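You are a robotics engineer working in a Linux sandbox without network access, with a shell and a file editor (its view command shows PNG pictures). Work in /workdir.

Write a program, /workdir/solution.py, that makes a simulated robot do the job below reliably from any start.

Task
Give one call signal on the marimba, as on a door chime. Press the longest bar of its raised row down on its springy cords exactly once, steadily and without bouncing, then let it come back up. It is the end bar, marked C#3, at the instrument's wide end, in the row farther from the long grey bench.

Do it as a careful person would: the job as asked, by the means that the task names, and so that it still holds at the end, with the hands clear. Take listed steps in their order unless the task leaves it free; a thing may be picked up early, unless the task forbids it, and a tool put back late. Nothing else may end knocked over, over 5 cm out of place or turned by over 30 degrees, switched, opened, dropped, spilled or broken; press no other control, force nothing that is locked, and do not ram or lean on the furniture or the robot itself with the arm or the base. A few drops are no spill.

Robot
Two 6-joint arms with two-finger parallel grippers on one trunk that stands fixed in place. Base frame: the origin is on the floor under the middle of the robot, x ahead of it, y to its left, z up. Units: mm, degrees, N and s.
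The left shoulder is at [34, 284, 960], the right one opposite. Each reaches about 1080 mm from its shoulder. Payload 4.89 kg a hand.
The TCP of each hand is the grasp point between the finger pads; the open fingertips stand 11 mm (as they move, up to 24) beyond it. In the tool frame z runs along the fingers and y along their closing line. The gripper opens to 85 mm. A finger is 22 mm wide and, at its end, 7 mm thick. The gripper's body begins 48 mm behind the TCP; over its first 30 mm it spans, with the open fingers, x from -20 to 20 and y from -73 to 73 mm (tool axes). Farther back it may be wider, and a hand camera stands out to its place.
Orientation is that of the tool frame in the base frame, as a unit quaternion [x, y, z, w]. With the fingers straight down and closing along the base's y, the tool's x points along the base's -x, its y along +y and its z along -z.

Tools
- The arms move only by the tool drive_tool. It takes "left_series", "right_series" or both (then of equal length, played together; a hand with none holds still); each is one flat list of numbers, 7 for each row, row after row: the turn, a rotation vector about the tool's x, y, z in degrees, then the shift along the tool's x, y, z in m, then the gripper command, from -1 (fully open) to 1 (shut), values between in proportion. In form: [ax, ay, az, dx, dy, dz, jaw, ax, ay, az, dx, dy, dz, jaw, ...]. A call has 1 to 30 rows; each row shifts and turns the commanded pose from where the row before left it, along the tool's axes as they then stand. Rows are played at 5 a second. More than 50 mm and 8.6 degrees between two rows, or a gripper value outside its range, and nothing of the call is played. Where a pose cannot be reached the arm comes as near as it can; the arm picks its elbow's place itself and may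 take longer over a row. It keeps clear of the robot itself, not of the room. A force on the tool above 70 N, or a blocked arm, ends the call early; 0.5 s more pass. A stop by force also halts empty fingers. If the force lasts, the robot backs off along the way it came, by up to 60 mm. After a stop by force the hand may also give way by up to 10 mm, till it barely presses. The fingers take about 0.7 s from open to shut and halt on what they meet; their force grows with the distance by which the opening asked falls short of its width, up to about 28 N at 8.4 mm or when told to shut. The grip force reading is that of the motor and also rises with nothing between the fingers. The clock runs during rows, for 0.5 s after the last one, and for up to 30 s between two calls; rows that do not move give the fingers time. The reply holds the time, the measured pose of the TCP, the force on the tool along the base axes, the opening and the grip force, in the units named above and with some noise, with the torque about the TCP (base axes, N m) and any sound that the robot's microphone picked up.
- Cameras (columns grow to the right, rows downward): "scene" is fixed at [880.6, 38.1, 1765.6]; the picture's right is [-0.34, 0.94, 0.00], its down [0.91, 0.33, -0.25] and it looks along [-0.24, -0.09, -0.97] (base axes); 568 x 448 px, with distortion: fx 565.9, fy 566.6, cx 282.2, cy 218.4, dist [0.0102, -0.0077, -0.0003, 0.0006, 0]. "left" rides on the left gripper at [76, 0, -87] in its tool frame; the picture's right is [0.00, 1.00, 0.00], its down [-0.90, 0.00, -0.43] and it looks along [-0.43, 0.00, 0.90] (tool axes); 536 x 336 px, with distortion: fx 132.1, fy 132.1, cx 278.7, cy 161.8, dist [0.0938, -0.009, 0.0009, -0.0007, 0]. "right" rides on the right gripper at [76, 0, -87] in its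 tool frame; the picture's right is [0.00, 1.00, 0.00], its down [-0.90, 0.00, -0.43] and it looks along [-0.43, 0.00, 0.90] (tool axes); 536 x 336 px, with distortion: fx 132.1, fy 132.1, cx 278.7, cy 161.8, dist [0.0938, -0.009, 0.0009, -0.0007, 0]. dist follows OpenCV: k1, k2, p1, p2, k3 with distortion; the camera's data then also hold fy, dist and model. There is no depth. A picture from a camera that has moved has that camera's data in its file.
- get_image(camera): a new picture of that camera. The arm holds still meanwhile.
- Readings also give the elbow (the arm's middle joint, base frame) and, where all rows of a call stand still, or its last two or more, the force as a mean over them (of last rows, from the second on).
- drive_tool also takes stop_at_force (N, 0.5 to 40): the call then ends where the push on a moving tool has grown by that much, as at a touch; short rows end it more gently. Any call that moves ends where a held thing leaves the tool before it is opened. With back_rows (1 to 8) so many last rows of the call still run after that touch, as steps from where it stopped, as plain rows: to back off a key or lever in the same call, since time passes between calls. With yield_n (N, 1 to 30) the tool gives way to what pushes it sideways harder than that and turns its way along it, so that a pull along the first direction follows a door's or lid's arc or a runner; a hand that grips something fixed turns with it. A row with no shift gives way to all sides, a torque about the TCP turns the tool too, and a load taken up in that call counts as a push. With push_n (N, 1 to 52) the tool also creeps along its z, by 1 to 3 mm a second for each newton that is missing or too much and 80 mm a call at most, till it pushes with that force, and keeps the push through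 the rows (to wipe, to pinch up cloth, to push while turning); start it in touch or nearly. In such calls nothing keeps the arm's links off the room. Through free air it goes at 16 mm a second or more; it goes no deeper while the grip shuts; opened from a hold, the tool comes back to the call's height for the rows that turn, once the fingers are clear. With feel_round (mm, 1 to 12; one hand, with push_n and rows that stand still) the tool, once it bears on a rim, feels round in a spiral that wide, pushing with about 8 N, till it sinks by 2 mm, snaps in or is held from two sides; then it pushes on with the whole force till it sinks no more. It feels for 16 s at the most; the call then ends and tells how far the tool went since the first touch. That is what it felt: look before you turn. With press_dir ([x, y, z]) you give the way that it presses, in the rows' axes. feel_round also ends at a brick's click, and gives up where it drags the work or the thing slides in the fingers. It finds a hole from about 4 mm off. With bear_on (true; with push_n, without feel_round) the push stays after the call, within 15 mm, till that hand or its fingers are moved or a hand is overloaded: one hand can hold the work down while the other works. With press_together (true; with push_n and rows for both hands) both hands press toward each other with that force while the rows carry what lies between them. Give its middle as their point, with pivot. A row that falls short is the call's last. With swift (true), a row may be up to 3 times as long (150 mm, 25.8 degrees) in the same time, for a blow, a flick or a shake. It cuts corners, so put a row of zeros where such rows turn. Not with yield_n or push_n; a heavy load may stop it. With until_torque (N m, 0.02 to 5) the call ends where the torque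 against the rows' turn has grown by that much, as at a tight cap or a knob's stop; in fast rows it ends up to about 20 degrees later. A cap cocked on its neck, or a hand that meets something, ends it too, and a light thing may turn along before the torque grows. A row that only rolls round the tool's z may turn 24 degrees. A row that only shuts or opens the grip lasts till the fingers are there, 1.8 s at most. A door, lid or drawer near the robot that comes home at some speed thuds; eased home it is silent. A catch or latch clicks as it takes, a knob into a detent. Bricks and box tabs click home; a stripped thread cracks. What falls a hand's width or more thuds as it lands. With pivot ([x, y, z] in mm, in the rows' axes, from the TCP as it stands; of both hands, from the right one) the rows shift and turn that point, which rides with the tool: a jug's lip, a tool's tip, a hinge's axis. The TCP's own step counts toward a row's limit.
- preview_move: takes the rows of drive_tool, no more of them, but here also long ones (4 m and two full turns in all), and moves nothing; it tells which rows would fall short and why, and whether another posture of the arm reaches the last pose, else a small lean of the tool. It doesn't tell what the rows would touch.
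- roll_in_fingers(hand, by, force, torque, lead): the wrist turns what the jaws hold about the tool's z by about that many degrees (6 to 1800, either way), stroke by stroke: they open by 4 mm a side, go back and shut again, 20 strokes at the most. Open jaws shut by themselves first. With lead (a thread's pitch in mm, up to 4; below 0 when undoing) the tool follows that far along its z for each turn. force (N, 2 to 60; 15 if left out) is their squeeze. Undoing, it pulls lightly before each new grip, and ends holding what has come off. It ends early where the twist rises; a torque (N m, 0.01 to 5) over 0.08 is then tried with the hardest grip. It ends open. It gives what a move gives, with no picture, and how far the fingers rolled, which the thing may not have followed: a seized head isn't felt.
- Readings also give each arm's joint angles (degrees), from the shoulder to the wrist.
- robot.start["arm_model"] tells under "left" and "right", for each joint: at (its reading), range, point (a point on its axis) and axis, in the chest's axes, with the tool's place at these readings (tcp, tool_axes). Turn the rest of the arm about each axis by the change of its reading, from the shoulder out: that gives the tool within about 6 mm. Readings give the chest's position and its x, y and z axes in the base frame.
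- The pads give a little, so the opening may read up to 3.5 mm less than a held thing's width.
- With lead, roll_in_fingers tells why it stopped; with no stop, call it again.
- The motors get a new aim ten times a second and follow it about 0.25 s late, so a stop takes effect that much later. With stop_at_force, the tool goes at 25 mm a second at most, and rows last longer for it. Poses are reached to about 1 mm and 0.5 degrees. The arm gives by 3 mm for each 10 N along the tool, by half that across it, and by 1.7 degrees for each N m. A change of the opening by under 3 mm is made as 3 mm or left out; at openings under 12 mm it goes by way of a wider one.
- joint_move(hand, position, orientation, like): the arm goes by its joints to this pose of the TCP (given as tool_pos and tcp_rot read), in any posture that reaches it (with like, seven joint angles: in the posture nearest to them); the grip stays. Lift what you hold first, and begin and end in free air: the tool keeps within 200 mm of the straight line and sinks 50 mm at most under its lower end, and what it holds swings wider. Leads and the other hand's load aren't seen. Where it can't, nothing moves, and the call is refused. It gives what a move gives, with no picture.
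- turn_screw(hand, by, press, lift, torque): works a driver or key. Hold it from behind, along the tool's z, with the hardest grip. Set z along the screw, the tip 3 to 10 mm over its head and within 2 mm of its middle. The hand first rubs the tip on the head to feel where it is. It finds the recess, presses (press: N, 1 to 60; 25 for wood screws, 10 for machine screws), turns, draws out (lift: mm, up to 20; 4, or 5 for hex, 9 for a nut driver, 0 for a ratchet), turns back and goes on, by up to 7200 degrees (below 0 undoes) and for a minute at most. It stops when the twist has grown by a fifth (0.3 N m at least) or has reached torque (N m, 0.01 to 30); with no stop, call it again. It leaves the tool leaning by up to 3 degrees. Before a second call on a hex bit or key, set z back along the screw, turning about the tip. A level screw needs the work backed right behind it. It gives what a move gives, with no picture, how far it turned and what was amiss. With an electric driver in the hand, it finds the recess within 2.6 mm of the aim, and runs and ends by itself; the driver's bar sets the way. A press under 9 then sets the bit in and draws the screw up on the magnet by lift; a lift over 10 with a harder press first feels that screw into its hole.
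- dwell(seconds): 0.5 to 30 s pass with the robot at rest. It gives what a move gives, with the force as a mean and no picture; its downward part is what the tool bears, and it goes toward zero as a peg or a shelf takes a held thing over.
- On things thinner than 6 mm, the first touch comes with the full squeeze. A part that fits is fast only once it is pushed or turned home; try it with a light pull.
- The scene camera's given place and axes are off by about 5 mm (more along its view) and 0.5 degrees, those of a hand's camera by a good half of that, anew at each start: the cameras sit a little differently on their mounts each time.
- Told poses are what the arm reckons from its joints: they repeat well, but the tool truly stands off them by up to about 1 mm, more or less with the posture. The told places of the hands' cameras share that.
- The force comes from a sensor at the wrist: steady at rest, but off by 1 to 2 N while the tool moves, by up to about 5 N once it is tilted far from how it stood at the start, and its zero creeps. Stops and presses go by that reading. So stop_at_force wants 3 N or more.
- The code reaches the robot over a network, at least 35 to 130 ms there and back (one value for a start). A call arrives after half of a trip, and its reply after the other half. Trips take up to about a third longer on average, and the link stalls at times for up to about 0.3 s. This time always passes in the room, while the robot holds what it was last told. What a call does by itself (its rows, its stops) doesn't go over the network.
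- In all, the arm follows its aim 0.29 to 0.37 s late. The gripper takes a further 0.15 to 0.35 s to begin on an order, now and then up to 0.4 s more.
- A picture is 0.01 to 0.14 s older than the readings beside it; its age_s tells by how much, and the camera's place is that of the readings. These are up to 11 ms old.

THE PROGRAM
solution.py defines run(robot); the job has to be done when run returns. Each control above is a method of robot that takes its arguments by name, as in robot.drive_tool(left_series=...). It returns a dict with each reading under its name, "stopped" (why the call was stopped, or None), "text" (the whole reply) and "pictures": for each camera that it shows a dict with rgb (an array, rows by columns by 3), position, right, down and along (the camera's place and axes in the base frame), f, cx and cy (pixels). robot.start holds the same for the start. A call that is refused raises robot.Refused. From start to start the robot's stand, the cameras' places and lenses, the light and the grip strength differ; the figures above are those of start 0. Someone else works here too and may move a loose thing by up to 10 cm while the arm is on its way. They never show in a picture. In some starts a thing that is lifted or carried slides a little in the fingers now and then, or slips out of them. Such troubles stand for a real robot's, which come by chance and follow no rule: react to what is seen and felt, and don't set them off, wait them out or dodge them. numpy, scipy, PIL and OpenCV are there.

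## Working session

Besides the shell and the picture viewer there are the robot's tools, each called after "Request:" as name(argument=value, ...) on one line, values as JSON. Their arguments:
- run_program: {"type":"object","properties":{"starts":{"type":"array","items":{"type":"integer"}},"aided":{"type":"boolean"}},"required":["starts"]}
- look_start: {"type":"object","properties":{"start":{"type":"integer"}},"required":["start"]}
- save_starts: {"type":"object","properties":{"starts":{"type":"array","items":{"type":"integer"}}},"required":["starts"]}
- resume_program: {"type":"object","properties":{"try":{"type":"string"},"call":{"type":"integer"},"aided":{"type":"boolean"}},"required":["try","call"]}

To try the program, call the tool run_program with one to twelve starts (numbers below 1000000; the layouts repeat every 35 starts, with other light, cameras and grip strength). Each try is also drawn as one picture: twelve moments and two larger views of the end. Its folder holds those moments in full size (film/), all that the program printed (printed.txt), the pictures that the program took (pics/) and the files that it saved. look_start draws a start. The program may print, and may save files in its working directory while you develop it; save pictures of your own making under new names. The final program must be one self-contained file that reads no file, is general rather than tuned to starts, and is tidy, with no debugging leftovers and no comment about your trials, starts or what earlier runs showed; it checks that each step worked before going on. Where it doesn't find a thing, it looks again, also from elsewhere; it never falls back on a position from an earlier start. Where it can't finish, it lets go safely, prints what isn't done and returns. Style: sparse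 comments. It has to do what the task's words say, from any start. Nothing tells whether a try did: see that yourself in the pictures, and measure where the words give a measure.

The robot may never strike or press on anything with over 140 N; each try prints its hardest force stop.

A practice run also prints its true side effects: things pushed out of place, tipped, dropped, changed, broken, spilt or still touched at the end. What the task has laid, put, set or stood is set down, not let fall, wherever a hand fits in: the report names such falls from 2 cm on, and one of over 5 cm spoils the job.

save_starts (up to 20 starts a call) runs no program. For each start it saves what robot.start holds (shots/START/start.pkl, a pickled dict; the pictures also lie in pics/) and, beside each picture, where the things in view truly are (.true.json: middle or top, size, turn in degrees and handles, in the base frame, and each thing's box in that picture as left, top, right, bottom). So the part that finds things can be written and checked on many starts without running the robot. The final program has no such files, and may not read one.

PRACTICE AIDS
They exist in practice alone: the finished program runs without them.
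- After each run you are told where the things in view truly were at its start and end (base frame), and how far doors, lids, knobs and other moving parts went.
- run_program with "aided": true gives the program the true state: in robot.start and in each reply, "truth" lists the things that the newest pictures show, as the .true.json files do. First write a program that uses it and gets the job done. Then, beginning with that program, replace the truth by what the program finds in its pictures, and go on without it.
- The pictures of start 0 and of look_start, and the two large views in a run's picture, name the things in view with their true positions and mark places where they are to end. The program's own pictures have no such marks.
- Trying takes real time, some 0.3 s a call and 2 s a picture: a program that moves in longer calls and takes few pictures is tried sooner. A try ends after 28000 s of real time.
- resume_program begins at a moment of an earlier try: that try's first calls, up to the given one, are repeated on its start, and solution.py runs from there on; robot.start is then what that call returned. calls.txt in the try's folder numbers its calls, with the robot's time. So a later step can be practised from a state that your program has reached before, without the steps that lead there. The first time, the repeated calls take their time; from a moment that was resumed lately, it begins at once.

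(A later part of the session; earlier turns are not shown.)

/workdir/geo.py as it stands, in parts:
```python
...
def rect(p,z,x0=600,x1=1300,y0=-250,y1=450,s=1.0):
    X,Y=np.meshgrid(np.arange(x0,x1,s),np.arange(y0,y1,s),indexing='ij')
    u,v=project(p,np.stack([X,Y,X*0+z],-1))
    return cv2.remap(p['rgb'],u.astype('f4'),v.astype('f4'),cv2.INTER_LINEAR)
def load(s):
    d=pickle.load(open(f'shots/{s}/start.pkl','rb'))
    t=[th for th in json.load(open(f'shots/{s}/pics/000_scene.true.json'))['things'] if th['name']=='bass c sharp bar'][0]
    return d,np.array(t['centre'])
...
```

Request:
run_program(starts=[9,1,5,3,13,20,24,17,12,11], aided=true)

```text
start 9: the program ran to its end; ended at 32 s after 21 calls; force stops 0; side effects: none; picture: runs/007_start9/film.png
truly, at the start (base frame, mm): bass c sharp bar middle [939.0, -37.0, 862.0], slid to -0.0 (shut 0.0, open 5.0); bass f sharp bar middle [961.0, 146.0, 862.0], slid to -0.0 (shut 0.0, open 5.0); bass g sharp bar middle [968.0, 205.0, 862.0], slid to -0.0 (shut 0.0, open 5.0); bass d sharp bar middle [946.0, 25.0, 862.0], slid to -0.0 (shut 0.0, open 5.0); bass a sharp bar middle [975.0, 262.0, 862.0], slid to 0.0 (shut 0.0, open 5.0)
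truly, at the end (base frame, mm): bass c sharp bar middle [939.0, -37.0, 862.0], slid to -0.0 (shut 0.0, open 5.0); bass d sharp bar middle [946.0, 25.0, 862.0], slid to -0.0 (shut 0.0, open 5.0); bass f sharp bar middle [961.0, 146.0, 862.0], slid to -0.0 (shut 0.0, open 5.0); bass g sharp bar middle [968.0, 205.0, 862.0], slid to -0.0 (shut 0.0, open 5.0); microphone wing nut middle [949.0, -595.0, 1116.0], turned to -0.0 degrees (shut 0.0, open 90.0)
truly, parts that move: bass c sharp bar slides from 0 (shut) to 5 (open) mm: -0 at the start, -0 to 5 on the way, -0 at the end; bass f sharp bar slides from 0 (shut) to 5 (open) mm: -0 at the start, -0 to -0 on the way, -0 at the end; bass g sharp bar slides from 0 (shut) to 5 (open) mm: -0 at the start, -0 to -0 on the way, -0 at the end; bass d sharp bar slides from 0 (shut) to 5 (open) mm: -0 at the start, -0 to -0 on the way, -0 at the end; bass a sharp bar slides from 0 (shut) to 5 (open) mm: 0 at the start, 0 to 0 on the way, 0 at the end; tenor c sharp bar slides from 0 (shut) to 5 (open) mm: -0 at the start, -0 to -0 on the way, -0 at the end; microphone wing nut turns from 0 (shut) to 90 (open) degrees: -0 at the start, -0 to -0 on the way, -0 at the end
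2.0 [579.9, 320.7, 1100.4] [1.4, -2.1, 1.3] None None [-0.0] []
4.3 [689.3, -167.1, 1062.1] [0.2, -0.8, -0.4] [0.75, -0.5, 0.28] None [-0.0] []
6.2 [690.0, -36.7, 1061.7] [0.4, -0.9, -0.3] [0.64, -0.4, -0.12] None [-0.0] []
7.9 [750.1, -37.3, 1001.3] [0.3, -0.3, 0.4] [0.76, -0.07, 0.25] None [-0.0] []
10.1 [859.7, -37.6, 906.4] [0.2, -0.2, -0.1] [0.82, -0.18, -0.07] None [-0.0] []
16.0 [858.9, -37.2, 888.6] [-2.8, -3.0, 28.2] [-2.8, -2.99, 27.94] None [5.0] []
{'stopped': None, 'text': 'taken', 'taken': ''}
17.1 [858.9, -37.2, 888.6] [-2.7, -2.9, 28.0] [-2.78, -3.0, 27.95] None [5.0] []
22.9 [859.9, -37.0, 905.8] [0.7, -0.5, -0.3] [0.74, -0.48, -0.35] None [-0.0] []
25.5 [689.6, -167.5, 1062.4] [0.8, -0.1, -0.1] [0.05, -0.58, -0.11] None [-0.0] []
27.9 [690.1, 93.1, 1061.4] [0.6, -1.0, 1.5] [1.54, -1.73, 1.68] None [-0.0] []
29.7 [619.6, -319.8, 1100.5] [1.1, 0.2, -0.3] None None [-0.0] []
31.5 [690.6, -36.5, 1061.8] [1.5, -1.8, 1.2] [1.67, -1.71, 1.5] None [-0.0] []

start 1: the program ran to its end; ended at 32 s after 21 calls; force stops 0; side effects: none; picture: runs/007_start1/film.png
truly, at the start (base frame, mm): bass c sharp bar middle [939.0, 13.0, 862.0], slid to -0.0 (shut 0.0, open 5.0)
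truly, at the end (base frame, mm): bass c sharp bar middle [939.0, 13.0, 862.0], slid to -0.0 (shut 0.0, open 5.0); bass d sharp bar middle [946.0, 75.0, 862.0], slid to -0.0 (shut 0.0, open 5.0); bass f sharp bar middle [961.0, 196.0, 862.0], slid to -0.0 (shut 0.0, open 5.0); microphone wing nut middle [949.0, -545.0, 1116.0], turned to -0.0 degrees (shut 0.0, open 90.0); bass g sharp bar middle [968.0, 255.0, 862.0], slid to -0.0 (shut 0.0, open 5.0); ball-head microphone middle [934.0, -613.0, 1116.0], turned to 0.0 degrees (shut 0.0, open 70.0)
truly, parts that move: bass c sharp bar slides from 0 (shut) to 5 (open) mm: -0 at the start, -0 to 5 on the way, -0 at the end; bass d sharp bar slides from 0 (shut) to 5 (open) mm: -0 at the start, -0 to -0 on the way, -0 at the end; bass f sharp bar slides from 0 (shut) to 5 (open) mm: -0 at the start, -0 to -0 on the way, -0 at the end; bass g sharp bar slides from 0 (shut) to 5 (open) mm: -0 at the start, -0 to -0 on the way, -0 at the end; bass a sharp bar slides from 0 (shut) to 5 (open) mm: 0 at the start, 0 to 0 on the way, 0 at the end; tenor c sharp bar slides from 0 (shut) to 5 (open) mm: -0 at the start, -0 to -0 on the way, -0 at the end; ball-head microphone turns from 0 (shut) to 70 (open) degrees: 0 at the start, 0 to 0 on the way, 0 at the end; microphone wing nut turns from 0 (shut) to 90 (open) degrees: -0 at the start, -0 to -0 on the way, -0 at the end
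1.9 [579.8, 319.5, 1100.9] [-2.2, -0.2, 0.9] None None [-0.0] []
4.3 [689.2, -116.6, 1061.9] [-0.7, 1.1, 1.8] [-0.19, 1.31, 2.03] None [-0.0] []
6.2 [689.6, 13.0, 1061.6] [-0.4, 0.5, 1.5] [-0.32, 1.21, 1.59] None [-0.0] []
8.0 [749.8, 13.1, 1001.8] [-0.5, 0.8, 1.2] [-0.23, 1.11, 1.38] None [-0.0] []
10.1 [859.7, 12.6, 905.7] [-0.3, 1.1, 1.2] [-0.06, 1.38, 1.49] None [-0.0] []
16.1 [859.2, 12.8, 889.1] [-0.7, -1.1, 30.3] [-0.81, -1.33, 30.37] None [5.0] []
{'stopped': None, 'text': 'taken', 'taken': ''}
17.2 [859.2, 12.8, 889.1] [-1.0, -1.3, 30.6] [-0.81, -1.29, 30.4] None [5.0] []
23.1 [859.5, 12.8, 906.2] [-0.3, 1.1, 1.1] [-0.4, 0.9, 1.31] None [-0.0] []
25.8 [690.1, -117.3, 1062.1] [0.0, 1.6, 1.2] [-0.93, 0.98, 1.37] None [-0.0] []
28.1 [689.7, 142.5, 1062.4] [-2.0, -0.1, 1.2] [-1.43, -0.49, 1.13] None [-0.0] []
30.1 [619.3, -319.8, 1100.3] [0.2, 1.8, 1.4] None None [-0.0] []
32.0 [690.1, 13.0, 1062.2] [-2.1, -0.3, 1.1] [-1.84, -0.67, 1.26] None [-0.0] []

start 5: the program ran to its end; ended at 35 s after 21 calls; force stops 0; side effects: none; picture: runs/007_start5/film.png
truly, at the start (base frame, mm): bass c sharp bar middle [989.0, 13.0, 862.0], slid to -0.0 (shut 0.0, open 5.0); bass g sharp bar middle [1018.0, 255.0, 862.0], slid to -0.0 (shut 0.0, open 5.0); bass f sharp bar middle [1011.0, 196.0, 862.0], slid to -0.0 (shut 0.0, open 5.0); bass a sharp bar middle [1025.0, 312.0, 862.0], slid to 0.0 (shut 0.0, open 5.0); tenor c sharp bar middle [1040.0, 424.0, 862.0], slid to -0.0 (shut 0.0, open 5.0)
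truly, at the end (base frame, mm): bass c sharp bar middle [989.0, 13.0, 862.0], slid to -0.0 (shut 0.0, open 5.0); bass d sharp bar middle [996.0, 75.0, 862.0], slid to -0.0 (shut 0.0, open 5.0); bass f sharp bar middle [1011.0, 196.0, 862.0], slid to -0.0 (shut 0.0, open 5.0); bass g sharp bar middle [1018.0, 255.0, 862.0], slid to -0.0 (shut 0.0, open 5.0); microphone wing nut middle [999.0, -545.0, 1116.0], turned to -0.0 degrees (shut 0.0, open 90.0)
truly, parts that move: bass c sharp bar slides from 0 (shut) to 5 (open) mm: -0 at the start, -0 to 5 on the way, -0 at the end; bass g sharp bar slides from 0 (shut) to 5 (open) mm: -0 at the start, -0 to -0 on the way, -0 at the end; bass f sharp bar slides from 0 (shut) to 5 (open) mm: -0 at the start, -0 to -0 on the way, -0 at the end; bass a sharp bar slides from 0 (shut) to 5 (open) mm: 0 at the start, 0 to 0 on the way, 0 at the end; tenor c sharp bar slides from 0 (shut) to 5 (open) mm: -0 at the start, -0 to -0 on the way, -0 at the end; bass d sharp bar slides from 0 (shut) to 5 (open) mm: -0 at the start, -0 to -0 on the way, -0 at the end; microphone wing nut turns from 0 (shut) to 90 (open) degrees: -0 at the start, -0 to -0 on the way, -0 at the end
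2.1 [579.4, 320.5, 1100.3] [-0.7, -0.3, -0.7] None None [-0.0] []
4.7 [739.8, -116.8, 1061.6] [-0.7, 1.0, -0.1] [0.37, 1.05, 0.83] None [-0.0] []
6.9 [740.1, 13.5, 1061.6] [-0.2, 0.6, 0.4] [-0.12, 1.35, 0.55] None [-0.0] []
8.9 [799.6, 12.6, 1001.2] [-0.8, 1.3, 0.9] [-0.12, 1.32, 0.6] None [-0.0] []
11.3 [909.4, 12.8, 905.2] [-0.3, 1.1, 0.7] [0.31, 1.12, 0.77] None [-0.0] []
17.5 [908.9, 12.7, 888.8] [0.2, 0.6, 27.7] [-0.07, 0.56, 27.69] None [5.0] []
{'stopped': None, 'text': 'taken', 'taken': ''}
18.8 [908.9, 12.7, 888.8] [0.1, 0.8, 27.7] [0.0, 0.6, 27.79] None [5.0] []
24.9 [909.2, 13.0, 905.3] [-0.5, 1.2, -0.2] [-0.49, 1.21, 0.08] None [-0.0] []
27.7 [740.3, -117.1, 1061.8] [-0.9, 1.7, 0.0] [-1.15, 0.97, 0.02] None [-0.0] []
30.4 [740.0, 143.3, 1061.4] [-0.9, 0.4, -0.2] [-0.28, -0.11, -0.2] None [-0.0] []
32.6 [619.5, -319.9, 1099.7] [-0.2, 1.5, 0.3] None None [-0.0] []
34.6 [739.6, 12.9, 1061.5] [-0.7, 0.3, -0.5] [-0.54, -0.28, -0.35] None [-0.0] []

start 3: the program ran to its end; ended at 33 s after 21 calls; force stops 0; side effects: none; picture: runs/007_start3/film.png
truly, at the start (base frame, mm): bass c sharp bar middle [939.0, -37.0, 862.0], slid to -0.0 (shut 0.0, open 5.0)
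truly, at the end (base frame, mm): bass c sharp bar middle [939.0, -37.0, 862.0], slid to -0.0 (shut 0.0, open 5.0); bass d sharp bar middle [946.0, 25.0, 862.0], slid to -0.0 (shut 0.0, open 5.0); bass f sharp bar middle [961.0, 146.0, 862.0], slid to -0.0 (shut 0.0, open 5.0); bass g sharp bar middle [968.0, 205.0, 862.0], slid to -0.0 (shut 0.0, open 5.0); microphone wing nut middle [949.0, -595.0, 1116.0], turned to -0.0 degrees (shut 0.0, open 90.0)
truly, parts that move: bass c sharp bar slides from 0 (shut) to 5 (open) mm: -0 at the start, -0 to 5 on the way, -0 at the end; bass d sharp bar slides from 0 (shut) to 5 (open) mm: -0 at the start, -0 to -0 on the way, -0 at the end; bass f sharp bar slides from 0 (shut) to 5 (open) mm: -0 at the start, -0 to -0 on the way, -0 at the end; bass g sharp bar slides from 0 (shut) to 5 (open) mm: -0 at the start, -0 to -0 on the way, -0 at the end; bass a sharp bar slides from 0 (shut) to 5 (open) mm: 0 at the start, 0 to 0 on the way, 0 at the end; tenor c sharp bar slides from 0 (shut) to 5 (open) mm: -0 at the start, -0 to -0 on the way, -0 at the end; microphone wing nut turns from 0 (shut) to 90 (open) degrees: -0 at the start, -0 to -0 on the way, -0 at the end
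2.6 [579.8, 320.0, 1100.0] [-0.4, -1.0, -0.6] None None [-0.0] []
5.0 [689.9, -167.1, 1061.9] [2.4, 2.0, 0.4] [3.13, 1.82, 1.01] None [-0.0] []
7.0 [689.9, -36.4, 1061.6] [2.4, 1.0, 0.3] [2.78, 2.04, 0.4] None [-0.0] []
8.8 [750.2, -36.7, 1001.6] [2.5, 1.8, 0.9] [2.88, 1.84, 0.65] None [-0.0] []
10.9 [860.1, -37.3, 906.1] [2.4, 1.3, 0.9] [3.01, 1.78, 0.82] None [-0.0] []
16.9 [859.6, -36.5, 888.5] [3.0, -0.4, 28.5] [2.94, -0.25, 28.45] None [5.0] []
{'stopped': None, 'text': 'taken', 'taken': ''}
18.1 [859.6, -36.5, 888.5] [2.9, -0.1, 28.5] [2.98, -0.28, 28.52] None [5.0] []
24.0 [860.1, -36.3, 906.2] [2.3, 1.6, 0.2] [2.38, 1.68, 0.28] None [-0.0] []
26.6 [689.9, -167.2, 1062.4] [2.9, 2.0, 0.5] [2.16, 1.59, 0.5] None [-0.0] []
29.1 [690.0, 92.8, 1061.8] [-0.6, -0.3, 0.0] [0.1, -0.69, 0.09] None [-0.0] []
30.9 [619.5, -320.5, 1100.7] [2.7, 2.0, 0.6] None None [-0.0] []
32.9 [690.0, -37.4, 1061.5] [-0.2, 0.1, -0.5] [0.12, -0.25, -0.4] None [-0.0] []

start 13: the program ran to its end; ended at 33 s after 21 calls; force stops 0; side effects: none; picture: runs/007_start13/film.png
truly, at the start (base frame, mm): bass c sharp bar middle [939.0, 13.0, 862.0], slid to -0.0 (shut 0.0, open 5.0)
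truly, at the end (base frame, mm): bass c sharp bar middle [939.0, 13.0, 862.0], slid to -0.0 (shut 0.0, open 5.0); bass d sharp bar middle [946.0, 75.0, 862.0], slid to -0.0 (shut 0.0, open 5.0); bass f sharp bar middle [961.0, 196.0, 862.0], slid to -0.0 (shut 0.0, open 5.0); microphone wing nut middle [949.0, -545.0, 1116.0], turned to -0.0 degrees (shut 0.0, open 90.0); bass g sharp bar middle [968.0, 255.0, 862.0], slid to -0.0 (shut 0.0, open 5.0); ball-head microphone middle [934.0, -613.0, 1116.0], turned to 0.0 degrees (shut 0.0, open 70.0)
truly, parts that move: bass c sharp bar slides from 0 (shut) to 5 (open) mm: -0 at the start, -0 to 5 on the way, -0 at the end; bass d sharp bar slides from 0 (shut) to 5 (open) mm: -0 at the start, -0 to -0 on the way, -0 at the end; bass f sharp bar slides from 0 (shut) to 5 (open) mm: -0 at the start, -0 to -0 on the way, -0 at the end; bass g sharp bar slides from 0 (shut) to 5 (open) mm: -0 at the start, -0 to -0 on the way, -0 at the end; bass a sharp bar slides from 0 (shut) to 5 (open) mm: 0 at the start, 0 to 0 on the way, 0 at the end; tenor c sharp bar slides from 0 (shut) to 5 (open) mm: -0 at the start, -0 to -0 on the way, -0 at the end; ball-head microphone turns from 0 (shut) to 70 (open) degrees: 0 at the start, 0 to 0 on the way, 0 at the end; microphone wing nut turns from 0 (shut) to 90 (open) degrees: -0 at the start, -0 to -0 on the way, -0 at the end
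1.9 [580.2, 320.2, 1100.2] [-0.1, -0.9, 0.8] None None [-0.0] []
4.4 [690.0, -116.8, 1062.2] [-1.4, -1.3, -0.9] [-0.55, -0.97, -0.65] None [-0.0] []
6.5 [690.0, 13.0, 1062.0] [-1.5, -1.5, -1.4] [-1.56, -1.25, -1.31] None [-0.0] []
8.4 [750.0, 12.7, 1002.1] [-1.6, -1.4, -1.3] [-1.16, -1.22, -1.16] None [-0.0] []
10.7 [860.4, 13.3, 906.0] [-1.3, -1.3, -1.3] [-1.02, -0.95, -1.45] None [-0.0] []
16.8 [859.1, 13.0, 888.5] [-3.9, -4.2, 26.4] [-4.16, -4.18, 26.4] None [5.0] []
{'stopped': None, 'text': 'taken', 'taken': ''}
18.1 [859.1, 13.0, 888.5] [-4.2, -4.4, 26.6] [-4.17, -4.18, 26.48] None [5.0] []
24.0 [859.7, 13.2, 906.5] [-1.6, -1.4, -1.4] [-1.71, -1.2, -1.49] None [-0.0] []
26.8 [690.4, -117.2, 1062.4] [-1.6, -1.1, -1.6] [-2.1, -1.47, -1.07] None [-0.0] []
29.1 [689.8, 143.1, 1062.1] [-0.2, 0.0, 0.4] [0.34, -0.36, 0.61] None [-0.0] []
31.2 [619.9, -319.6, 1100.7] [-1.6, -1.1, -1.6] None None [-0.0] []
33.2 [690.1, 13.2, 1061.7] [-0.7, 0.4, 0.6] [-0.08, -0.26, 0.76] None [-0.0] []

start 20: the program ran to its end; ended at 32 s after 21 calls; force stops 0; side effects: none; picture: runs/007_start20/film.png
truly, at the start (base frame, mm): bass c sharp bar middle [989.0, 13.0, 862.0], slid to -0.0 (shut 0.0, open 5.0)
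truly, at the end (base frame, mm): bass c sharp bar middle [989.0, 13.0, 862.0], slid to -0.0 (shut 0.0, open 5.0); bass d sharp bar middle [996.0, 75.0, 862.0], slid to -0.0 (shut 0.0, open 5.0); bass f sharp bar middle [1011.0, 196.0, 862.0], slid to -0.0 (shut 0.0, open 5.0); bass g sharp bar middle [1018.0, 255.0, 862.0], slid to -0.0 (shut 0.0, open 5.0); microphone wing nut middle [999.0, -545.0, 1116.0], turned to -0.0 degrees (shut 0.0, open 90.0)
truly, parts that move: bass c sharp bar slides from 0 (shut) to 5 (open) mm: -0 at the start, -0 to 5 on the way, -0 at the end; bass d sharp bar slides from 0 (shut) to 5 (open) mm: -0 at the start, -0 to -0 on the way, -0 at the end; bass f sharp bar slides from 0 (shut) to 5 (open) mm: -0 at the start, -0 to -0 on the way, -0 at the end; bass g sharp bar slides from 0 (shut) to 5 (open) mm: -0 at the start, -0 to -0 on the way, -0 at the end; bass a sharp bar slides from 0 (shut) to 5 (open) mm: 0 at the start, 0 to 0 on the way, 0 at the end; tenor c sharp bar slides from 0 (shut) to 5 (open) mm: -0 at the start, -0 to -0 on the way, -0 at the end; microphone wing nut turns from 0 (shut) to 90 (open) degrees: -0 at the start, -0 to -0 on the way, -0 at the end
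1.9 [580.5, 320.2, 1099.8] [1.3, 0.3, -0.2] None None [-0.0] []
4.2 [739.5, -117.2, 1062.2] [-0.9, 0.4, -1.0] [-0.46, 0.5, -0.47] None [-0.0] []
6.2 [740.3, 13.5, 1061.8] [-0.6, 0.4, -1.1] [-0.49, 0.47, -1.38] None [-0.0] []
7.9 [799.6, 13.3, 1001.7] [-1.3, 0.6, -0.6] [-0.6, 0.81, -0.57] None [-0.0] []
10.1 [909.8, 12.8, 905.6] [-0.8, 0.1, -1.5] [-0.24, 0.53, -1.09] None [-0.0] []
16.0 [909.3, 12.9, 888.4] [-0.7, -0.9, 26.6] [-0.79, -0.92, 26.55] None [5.0] []
{'stopped': None, 'text': 'taken', 'taken': ''}
17.1 [909.3, 12.9, 888.4] [-0.8, -0.8, 26.9] [-0.76, -0.92, 26.77] None [5.0] []
23.0 [909.6, 13.0, 906.1] [-0.5, 0.9, -1.3] [-0.71, 0.86, -1.32] None [-0.0] []
25.6 [739.5, -117.1, 1062.2] [-0.6, 1.2, -1.2] [-1.35, 0.59, -1.14] None [-0.0] []
28.1 [739.5, 143.2, 1060.7] [0.5, 1.0, -0.6] [1.32, 0.25, -0.28] None [-0.0] []
30.1 [619.1, -320.0, 1100.2] [-0.9, 0.4, -0.8] None None [-0.0] []
32.0 [739.8, 13.1, 1061.0] [0.9, 0.7, -0.2] [0.85, 0.33, -0.3] None [-0.0] []

start 24: the program ran to its end; ended at 32 s after 21 calls; force stops 0; side effects: none; picture: runs/007_start24/film.png
truly, at the start (base frame, mm): bass c sharp bar middle [939.0, 13.0, 862.0], slid to -0.0 (shut 0.0, open 5.0)
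truly, at the end (base frame, mm): bass c sharp bar middle [939.0, 13.0, 862.0], slid to -0.0 (shut 0.0, open 5.0); bass d sharp bar middle [946.0, 75.0, 862.0], slid to -0.0 (shut 0.0, open 5.0); bass f sharp bar middle [961.0, 196.0, 862.0], slid to -0.0 (shut 0.0, open 5.0); microphone wing nut middle [949.0, -545.0, 1116.0], turned to -0.0 degrees (shut 0.0, open 90.0); bass g sharp bar middle [968.0, 255.0, 862.0], slid to -0.0 (shut 0.0, open 5.0); ball-head microphone middle [934.0, -613.0, 1116.0], turned to 0.0 degrees (shut 0.0, open 70.0)
truly, parts that move: bass c sharp bar slides from 0 (shut) to 5 (open) mm: -0 at the start, -0 to 5 on the way, -0 at the end; ball-head microphone turns from 0 (shut) to 70 (open) degrees: 0 at the start, 0 to 0 on the way, 0 at the end; bass d sharp bar slides from 0 (shut) to 5 (open) mm: -0 at the start, -0 to -0 on the way, -0 at the end; bass f sharp bar slides from 0 (shut) to 5 (open) mm: -0 at the start, -0 to -0 on the way, -0 at the end; bass g sharp bar slides from 0 (shut) to 5 (open) mm: -0 at the start, -0 to -0 on the way, -0 at the end; bass a sharp bar slides from 0 (shut) to 5 (open) mm: 0 at the start, 0 to 0 on the way, 0 at the end; tenor c sharp bar slides from 0 (shut) to 5 (open) mm: -0 at the start, -0 to -0 on the way, -0 at the end; microphone wing nut turns from 0 (shut) to 90 (open) degrees: -0 at the start, -0 to -0 on the way, -0 at the end
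1.9 [579.7, 320.1, 1100.2] [0.0, 0.6, 0.8] None None [-0.0] []
4.2 [689.5, -117.0, 1062.0] [3.4, 1.3, 3.0] [3.31, 1.67, 3.17] None [-0.0] []
6.2 [689.9, 13.1, 1061.9] [3.3, 1.7, 2.8] [3.67, 1.94, 2.75] None [-0.0] []
7.9 [750.0, 12.3, 1001.8] [3.0, 1.2, 2.7] [3.43, 1.59, 2.65] None [-0.0] []
10.0 [860.0, 13.1, 905.5] [3.6, 1.2, 2.5] [3.76, 1.39, 2.62] None [-0.0] []
15.9 [859.1, 12.9, 888.4] [3.2, -1.9, 31.6] [3.19, -2.03, 31.44] None [5.0] []
{'stopped': None, 'text': 'taken', 'taken': ''}
17.0 [859.1, 12.9, 888.4] [3.2, -2.0, 31.7] [3.21, -2.04, 31.6] None [5.0] []
22.9 [859.4, 13.0, 905.7] [3.4, 1.4, 2.1] [3.29, 1.49, 2.29] None [-0.0] []
25.4 [689.7, -117.3, 1062.1] [3.1, 1.4, 1.9] [2.63, 0.99, 2.02] None [-0.0] []
27.7 [690.2, 142.7, 1061.7] [0.1, 1.6, 0.3] [0.42, 0.79, 0.69] None [-0.0] []
29.7 [619.9, -320.1, 1100.5] [3.0, 1.3, 3.2] None None [-0.0] []
31.5 [689.7, 12.8, 1062.0] [0.1, 1.2, 0.6] [0.32, 0.63, 0.72] None [-0.0] []

start 17: the program ran to its end; ended at 32 s after 21 calls; force stops 0; side effects: none; picture: runs/007_start17/film.png
truly, at the start (base frame, mm): bass c sharp bar middle [989.0, 13.0, 862.0], slid to -0.0 (shut 0.0, open 5.0)
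truly, at the end (base frame, mm): bass c sharp bar middle [989.0, 13.0, 862.0], slid to -0.0 (shut 0.0, open 5.0); bass d sharp bar middle [996.0, 75.0, 862.0], slid to -0.0 (shut 0.0, open 5.0); bass f sharp bar middle [1011.0, 196.0, 862.0], slid to -0.0 (shut 0.0, open 5.0); bass g sharp bar middle [1018.0, 255.0, 862.0], slid to -0.0 (shut 0.0, open 5.0); microphone wing nut middle [999.0, -545.0, 1116.0], turned to -0.0 degrees (shut 0.0, open 90.0)
truly, parts that move: bass c sharp bar slides from 0 (shut) to 5 (open) mm: -0 at the start, -0 to 5 on the way, -0 at the end; bass d sharp bar slides from 0 (shut) to 5 (open) mm: -0 at the start, -0 to -0 on the way, -0 at the end; bass f sharp bar slides from 0 (shut) to 5 (open) mm: -0 at the start, -0 to -0 on the way, -0 at the end; bass g sharp bar slides from 0 (shut) to 5 (open) mm: -0 at the start, -0 to -0 on the way, -0 at the end; bass a sharp bar slides from 0 (shut) to 5 (open) mm: 0 at the start, 0 to 0 on the way, 0 at the end; tenor c sharp bar slides from 0 (shut) to 5 (open) mm: -0 at the start, -0 to -0 on the way, -0 at the end; microphone wing nut turns from 0 (shut) to 90 (open) degrees: -0 at the start, -0 to -0 on the way, -0 at the end
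1.9 [579.7, 320.1, 1100.1] [0.8, 0.7, 0.0] None None [-0.0] []
4.5 [739.9, -117.6, 1061.9] [0.4, -1.0, -0.6] [1.16, -0.67, 0.17] None [-0.0] []
6.4 [740.1, 13.0, 1062.4] [0.6, -1.0, -0.5] [0.73, -0.39, -0.58] None [-0.0] []
8.2 [800.2, 12.9, 1002.2] [0.5, -0.8, -0.5] [0.89, -0.66, -0.62] None [-0.0] []
10.3 [909.8, 12.0, 906.0] [0.1, -0.5, -0.7] [1.0, -0.56, -0.7] None [-0.0] []
16.3 [909.3, 12.1, 888.9] [-2.6, -2.9, 27.3] [-2.56, -3.02, 27.16] None [5.0] []
{'stopped': None, 'text': 'taken', 'taken': ''}
17.4 [909.3, 12.1, 888.9] [-2.3, -3.1, 27.4] [-2.5, -3.01, 27.39] None [5.0] []
23.3 [910.4, 12.3, 906.1] [0.4, -0.6, -0.9] [0.45, -0.69, -0.72] None [-0.0] []
25.8 [740.5, -117.4, 1063.0] [0.6, -0.6, -0.5] [0.02, -1.11, -0.62] None [-0.0] []
28.3 [739.7, 142.5, 1061.2] [1.3, 0.4, 0.1] [2.09, 0.28, 0.07] None [-0.0] []
30.3 [619.0, -320.1, 1100.2] [0.7, -0.9, -0.2] None None [-0.0] []
32.2 [739.7, 12.8, 1061.7] [1.1, 0.5, -0.7] [1.11, 0.23, -0.47] None [-0.0] []

start 12: the program ran to its end; ended at 33 s after 21 calls; force stops 0; side effects: none; picture: runs/007_start12/film.png
truly, at the start (base frame, mm): bass c sharp bar middle [939.0, -37.0, 862.0], slid to -0.0 (shut 0.0, open 5.0); bass f sharp bar middle [961.0, 146.0, 862.0], slid to -0.0 (shut 0.0, open 5.0); bass g sharp bar middle [968.0, 205.0, 862.0], slid to -0.0 (shut 0.0, open 5.0); bass a sharp bar middle [975.0, 262.0, 862.0], slid to 0.0 (shut 0.0, open 5.0); bass d sharp bar middle [946.0, 25.0, 862.0], slid to -0.0 (shut 0.0, open 5.0)
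truly, at the end (base frame, mm): bass c sharp bar middle [939.0, -37.0, 862.0], slid to -0.0 (shut 0.0, open 5.0); bass d sharp bar middle [946.0, 25.0, 862.0], slid to -0.0 (shut 0.0, open 5.0); bass f sharp bar middle [961.0, 146.0, 862.0], slid to -0.0 (shut 0.0, open 5.0); bass g sharp bar middle [968.0, 205.0, 862.0], slid to -0.0 (shut 0.0, open 5.0); microphone wing nut middle [949.0, -595.0, 1116.0], turned to -0.0 degrees (shut 0.0, open 90.0)
truly, parts that move: bass c sharp bar slides from 0 (shut) to 5 (open) mm: -0 at the start, -0 to 5 on the way, -0 at the end; bass f sharp bar slides from 0 (shut) to 5 (open) mm: -0 at the start, -0 to -0 on the way, -0 at the end; bass g sharp bar slides from 0 (shut) to 5 (open) mm: -0 at the start, -0 to -0 on the way, -0 at the end; bass a sharp bar slides from 0 (shut) to 5 (open) mm: 0 at the start, 0 to 0 on the way, 0 at the end; bass d sharp bar slides from 0 (shut) to 5 (open) mm: -0 at the start, -0 to -0 on the way, -0 at the end; ball-head microphone turns from 0 (shut) to 70 (open) degrees: 0 at the start, 0 to 0 on the way, 0 at the end; tenor c sharp bar slides from 0 (shut) to 5 (open) mm: -0 at the start, -0 to -0 on the way, -0 at the end; microphone wing nut turns from 0 (shut) to 90 (open) degrees: -0 at the start, -0 to -0 on the way, -0 at the end
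2.1 [580.0, 320.2, 1099.9] [-0.4, 0.5, 0.9] None None [-0.0] []
4.6 [689.3, -166.8, 1062.6] [0.8, 0.0, -0.7] [0.83, 0.02, -0.44] None [-0.0] []
6.6 [689.7, -36.7, 1062.2] [0.8, -0.2, -0.9] [0.61, 0.21, -0.76] None [-0.0] []
8.5 [750.0, -37.0, 1002.4] [-0.1, 0.5, -0.1] [0.25, 0.37, -0.27] None [-0.0] []
10.7 [860.1, -36.8, 906.0] [-0.1, -0.4, -1.1] [0.56, 0.08, -0.8] None [-0.0] []
16.8 [859.3, -36.8, 888.5] [0.4, -1.7, 27.0] [0.51, -1.87, 26.88] None [5.0] []
{'stopped': None, 'text': 'taken', 'taken': ''}
18.0 [859.3, -36.8, 888.5] [0.5, -1.8, 27.1] [0.57, -1.84, 26.92] None [5.0] []
23.9 [859.7, -36.7, 906.4] [0.3, 0.1, -1.1] [0.32, 0.1, -0.93] None [-0.0] []
26.6 [690.3, -166.5, 1062.0] [0.7, -0.1, -1.1] [-0.23, -0.4, -1.05] None [-0.0] []
29.2 [690.0, 93.0, 1061.4] [-0.7, 1.1, 0.6] [-0.26, 0.13, 0.89] None [-0.0] []
31.0 [620.2, -320.1, 1099.7] [0.5, -0.2, -0.7] None None [-0.0] []
32.9 [690.4, -36.9, 1061.6] [-0.3, 1.3, 0.8] [-0.12, 0.51, 0.73] None [-0.0] []

start 11: the program ran to its end; ended at 33 s after 21 calls; force stops 0; side effects: none; picture: runs/007_start11/film.png
truly, at the start (base frame, mm): bass c sharp bar middle [989.0, 13.0, 862.0], slid to -0.0 (shut 0.0, open 5.0)
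truly, at the end (base frame, mm): bass c sharp bar middle [989.0, 13.0, 862.0], slid to -0.0 (shut 0.0, open 5.0); bass d sharp bar middle [996.0, 75.0, 862.0], slid to -0.0 (shut 0.0, open 5.0); bass f sharp bar middle [1011.0, 196.0, 862.0], slid to -0.0 (shut 0.0, open 5.0); bass g sharp bar middle [1018.0, 255.0, 862.0], slid to -0.0 (shut 0.0, open 5.0); microphone wing nut middle [999.0, -545.0, 1116.0], turned to -0.0 degrees (shut 0.0, open 90.0)
truly, parts that move: bass c sharp bar slides from 0 (shut) to 5 (open) mm: -0 at the start, -0 to 5 on the way, -0 at the end; bass d sharp bar slides from 0 (shut) to 5 (open) mm: -0 at the start, -0 to -0 on the way, -0 at the end; bass f sharp bar slides from 0 (shut) to 5 (open) mm: -0 at the start, -0 to -0 on the way, -0 at the end; bass g sharp bar slides from 0 (shut) to 5 (open) mm: -0 at the start, -0 to -0 on the way, -0 at the end; bass a sharp bar slides from 0 (shut) to 5 (open) mm: 0 at the start, 0 to 0 on the way, 0 at the end; tenor c sharp bar slides from 0 (shut) to 5 (open) mm: -0 at the start, -0 to -0 on the way, -0 at the end; microphone wing nut turns from 0 (shut) to 90 (open) degrees: -0 at the start, -0 to -0 on the way, -0 at the end
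1.9 [580.6, 320.0, 1100.2] [-2.3, 2.0, 0.0] None None [-0.0] []
4.5 [739.5, -117.2, 1062.3] [-0.2, 1.1, 1.8] [0.81, 1.66, 2.26] None [-0.0] []
6.5 [739.5, 13.2, 1062.5] [0.1, 1.6, 1.6] [0.16, 2.08, 1.82] None [-0.0] []
8.4 [799.9, 13.2, 1001.6] [-0.3, 1.2, 1.5] [0.14, 1.58, 1.45] None [-0.0] []
10.7 [909.7, 13.1, 906.5] [0.3, 1.5, 1.4] [0.73, 1.82, 1.66] None [-0.0] []
16.8 [909.0, 13.2, 888.3] [0.8, 0.7, 28.2] [0.75, 0.72, 28.15] None [5.0] []
{'stopped': None, 'text': 'taken', 'taken': ''}
18.0 [909.0, 13.2, 888.3] [1.0, 0.8, 28.1] [0.78, 0.74, 28.21] None [5.0] []
24.0 [909.3, 13.4, 906.6] [0.4, 1.7, 1.4] [0.44, 1.8, 1.27] None [-0.0] []
26.6 [740.0, -117.3, 1062.6] [0.2, 1.8, 2.0] [-0.67, 1.41, 1.86] None [-0.0] []
29.2 [739.9, 143.2, 1061.3] [-2.2, 2.2, -0.1] [-1.7, 1.87, 0.2] None [-0.0] []
31.3 [619.4, -319.6, 1100.0] [0.0, 2.0, 1.7] None None [-0.0] []
33.2 [739.7, 12.8, 1061.3] [-2.7, 2.3, 0.2] [-2.08, 1.95, 0.38] None [-0.0] []
```

```bash
cd /workdir; cat >> geo.py <<'E'
def loadpic(f):
    p=json.load(open(f[:-4]+'.json'))
    for k in ('position','right','down','along','dist'): p[k]=np.array(p[k])
    p['rgb']=cv2.imread(f)[:,:,::-1].copy(); return p
def truth(s):
    return load(s%35)[1]+[-209,0,10]
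E
python3 - <<'E'
from geo import *
import glob
rows=[]
for s in (9,3,13,24,17):
    P=truth(s); fs=sorted(glob.glob(f'runs/007_start{s}/pics/*.png'))[3:]
    r=[]
    for f in fs:
        im=rect(loadpic(f),872,P[0]-50,P[0]+230,P[1]-70,P[1]+130).copy()
        cv2.drawMarker(im,(70,50),(0,255,0),markerSize=6); r.append(im)
    rows.append(np.hstack(r))
print(fs)
cv2.imwrite('pics/r.png',np.vstack(rows)[:,:,::-1])
E
```

```text
['runs/007_start17/pics/002_left.png', 'runs/007_start17/pics/004_right.png', 'runs/007_start17/pics/007_right.png', 'runs/007_start17/pics/009_right.png', 'runs/007_start17/pics/011_right.png', 'runs/007_start17/pics/014_right.png', 'runs/007_start17/pics/018_right.png', 'runs/007_start17/pics/022_left.png', 'runs/007_start17/pics/025_left.png']
```

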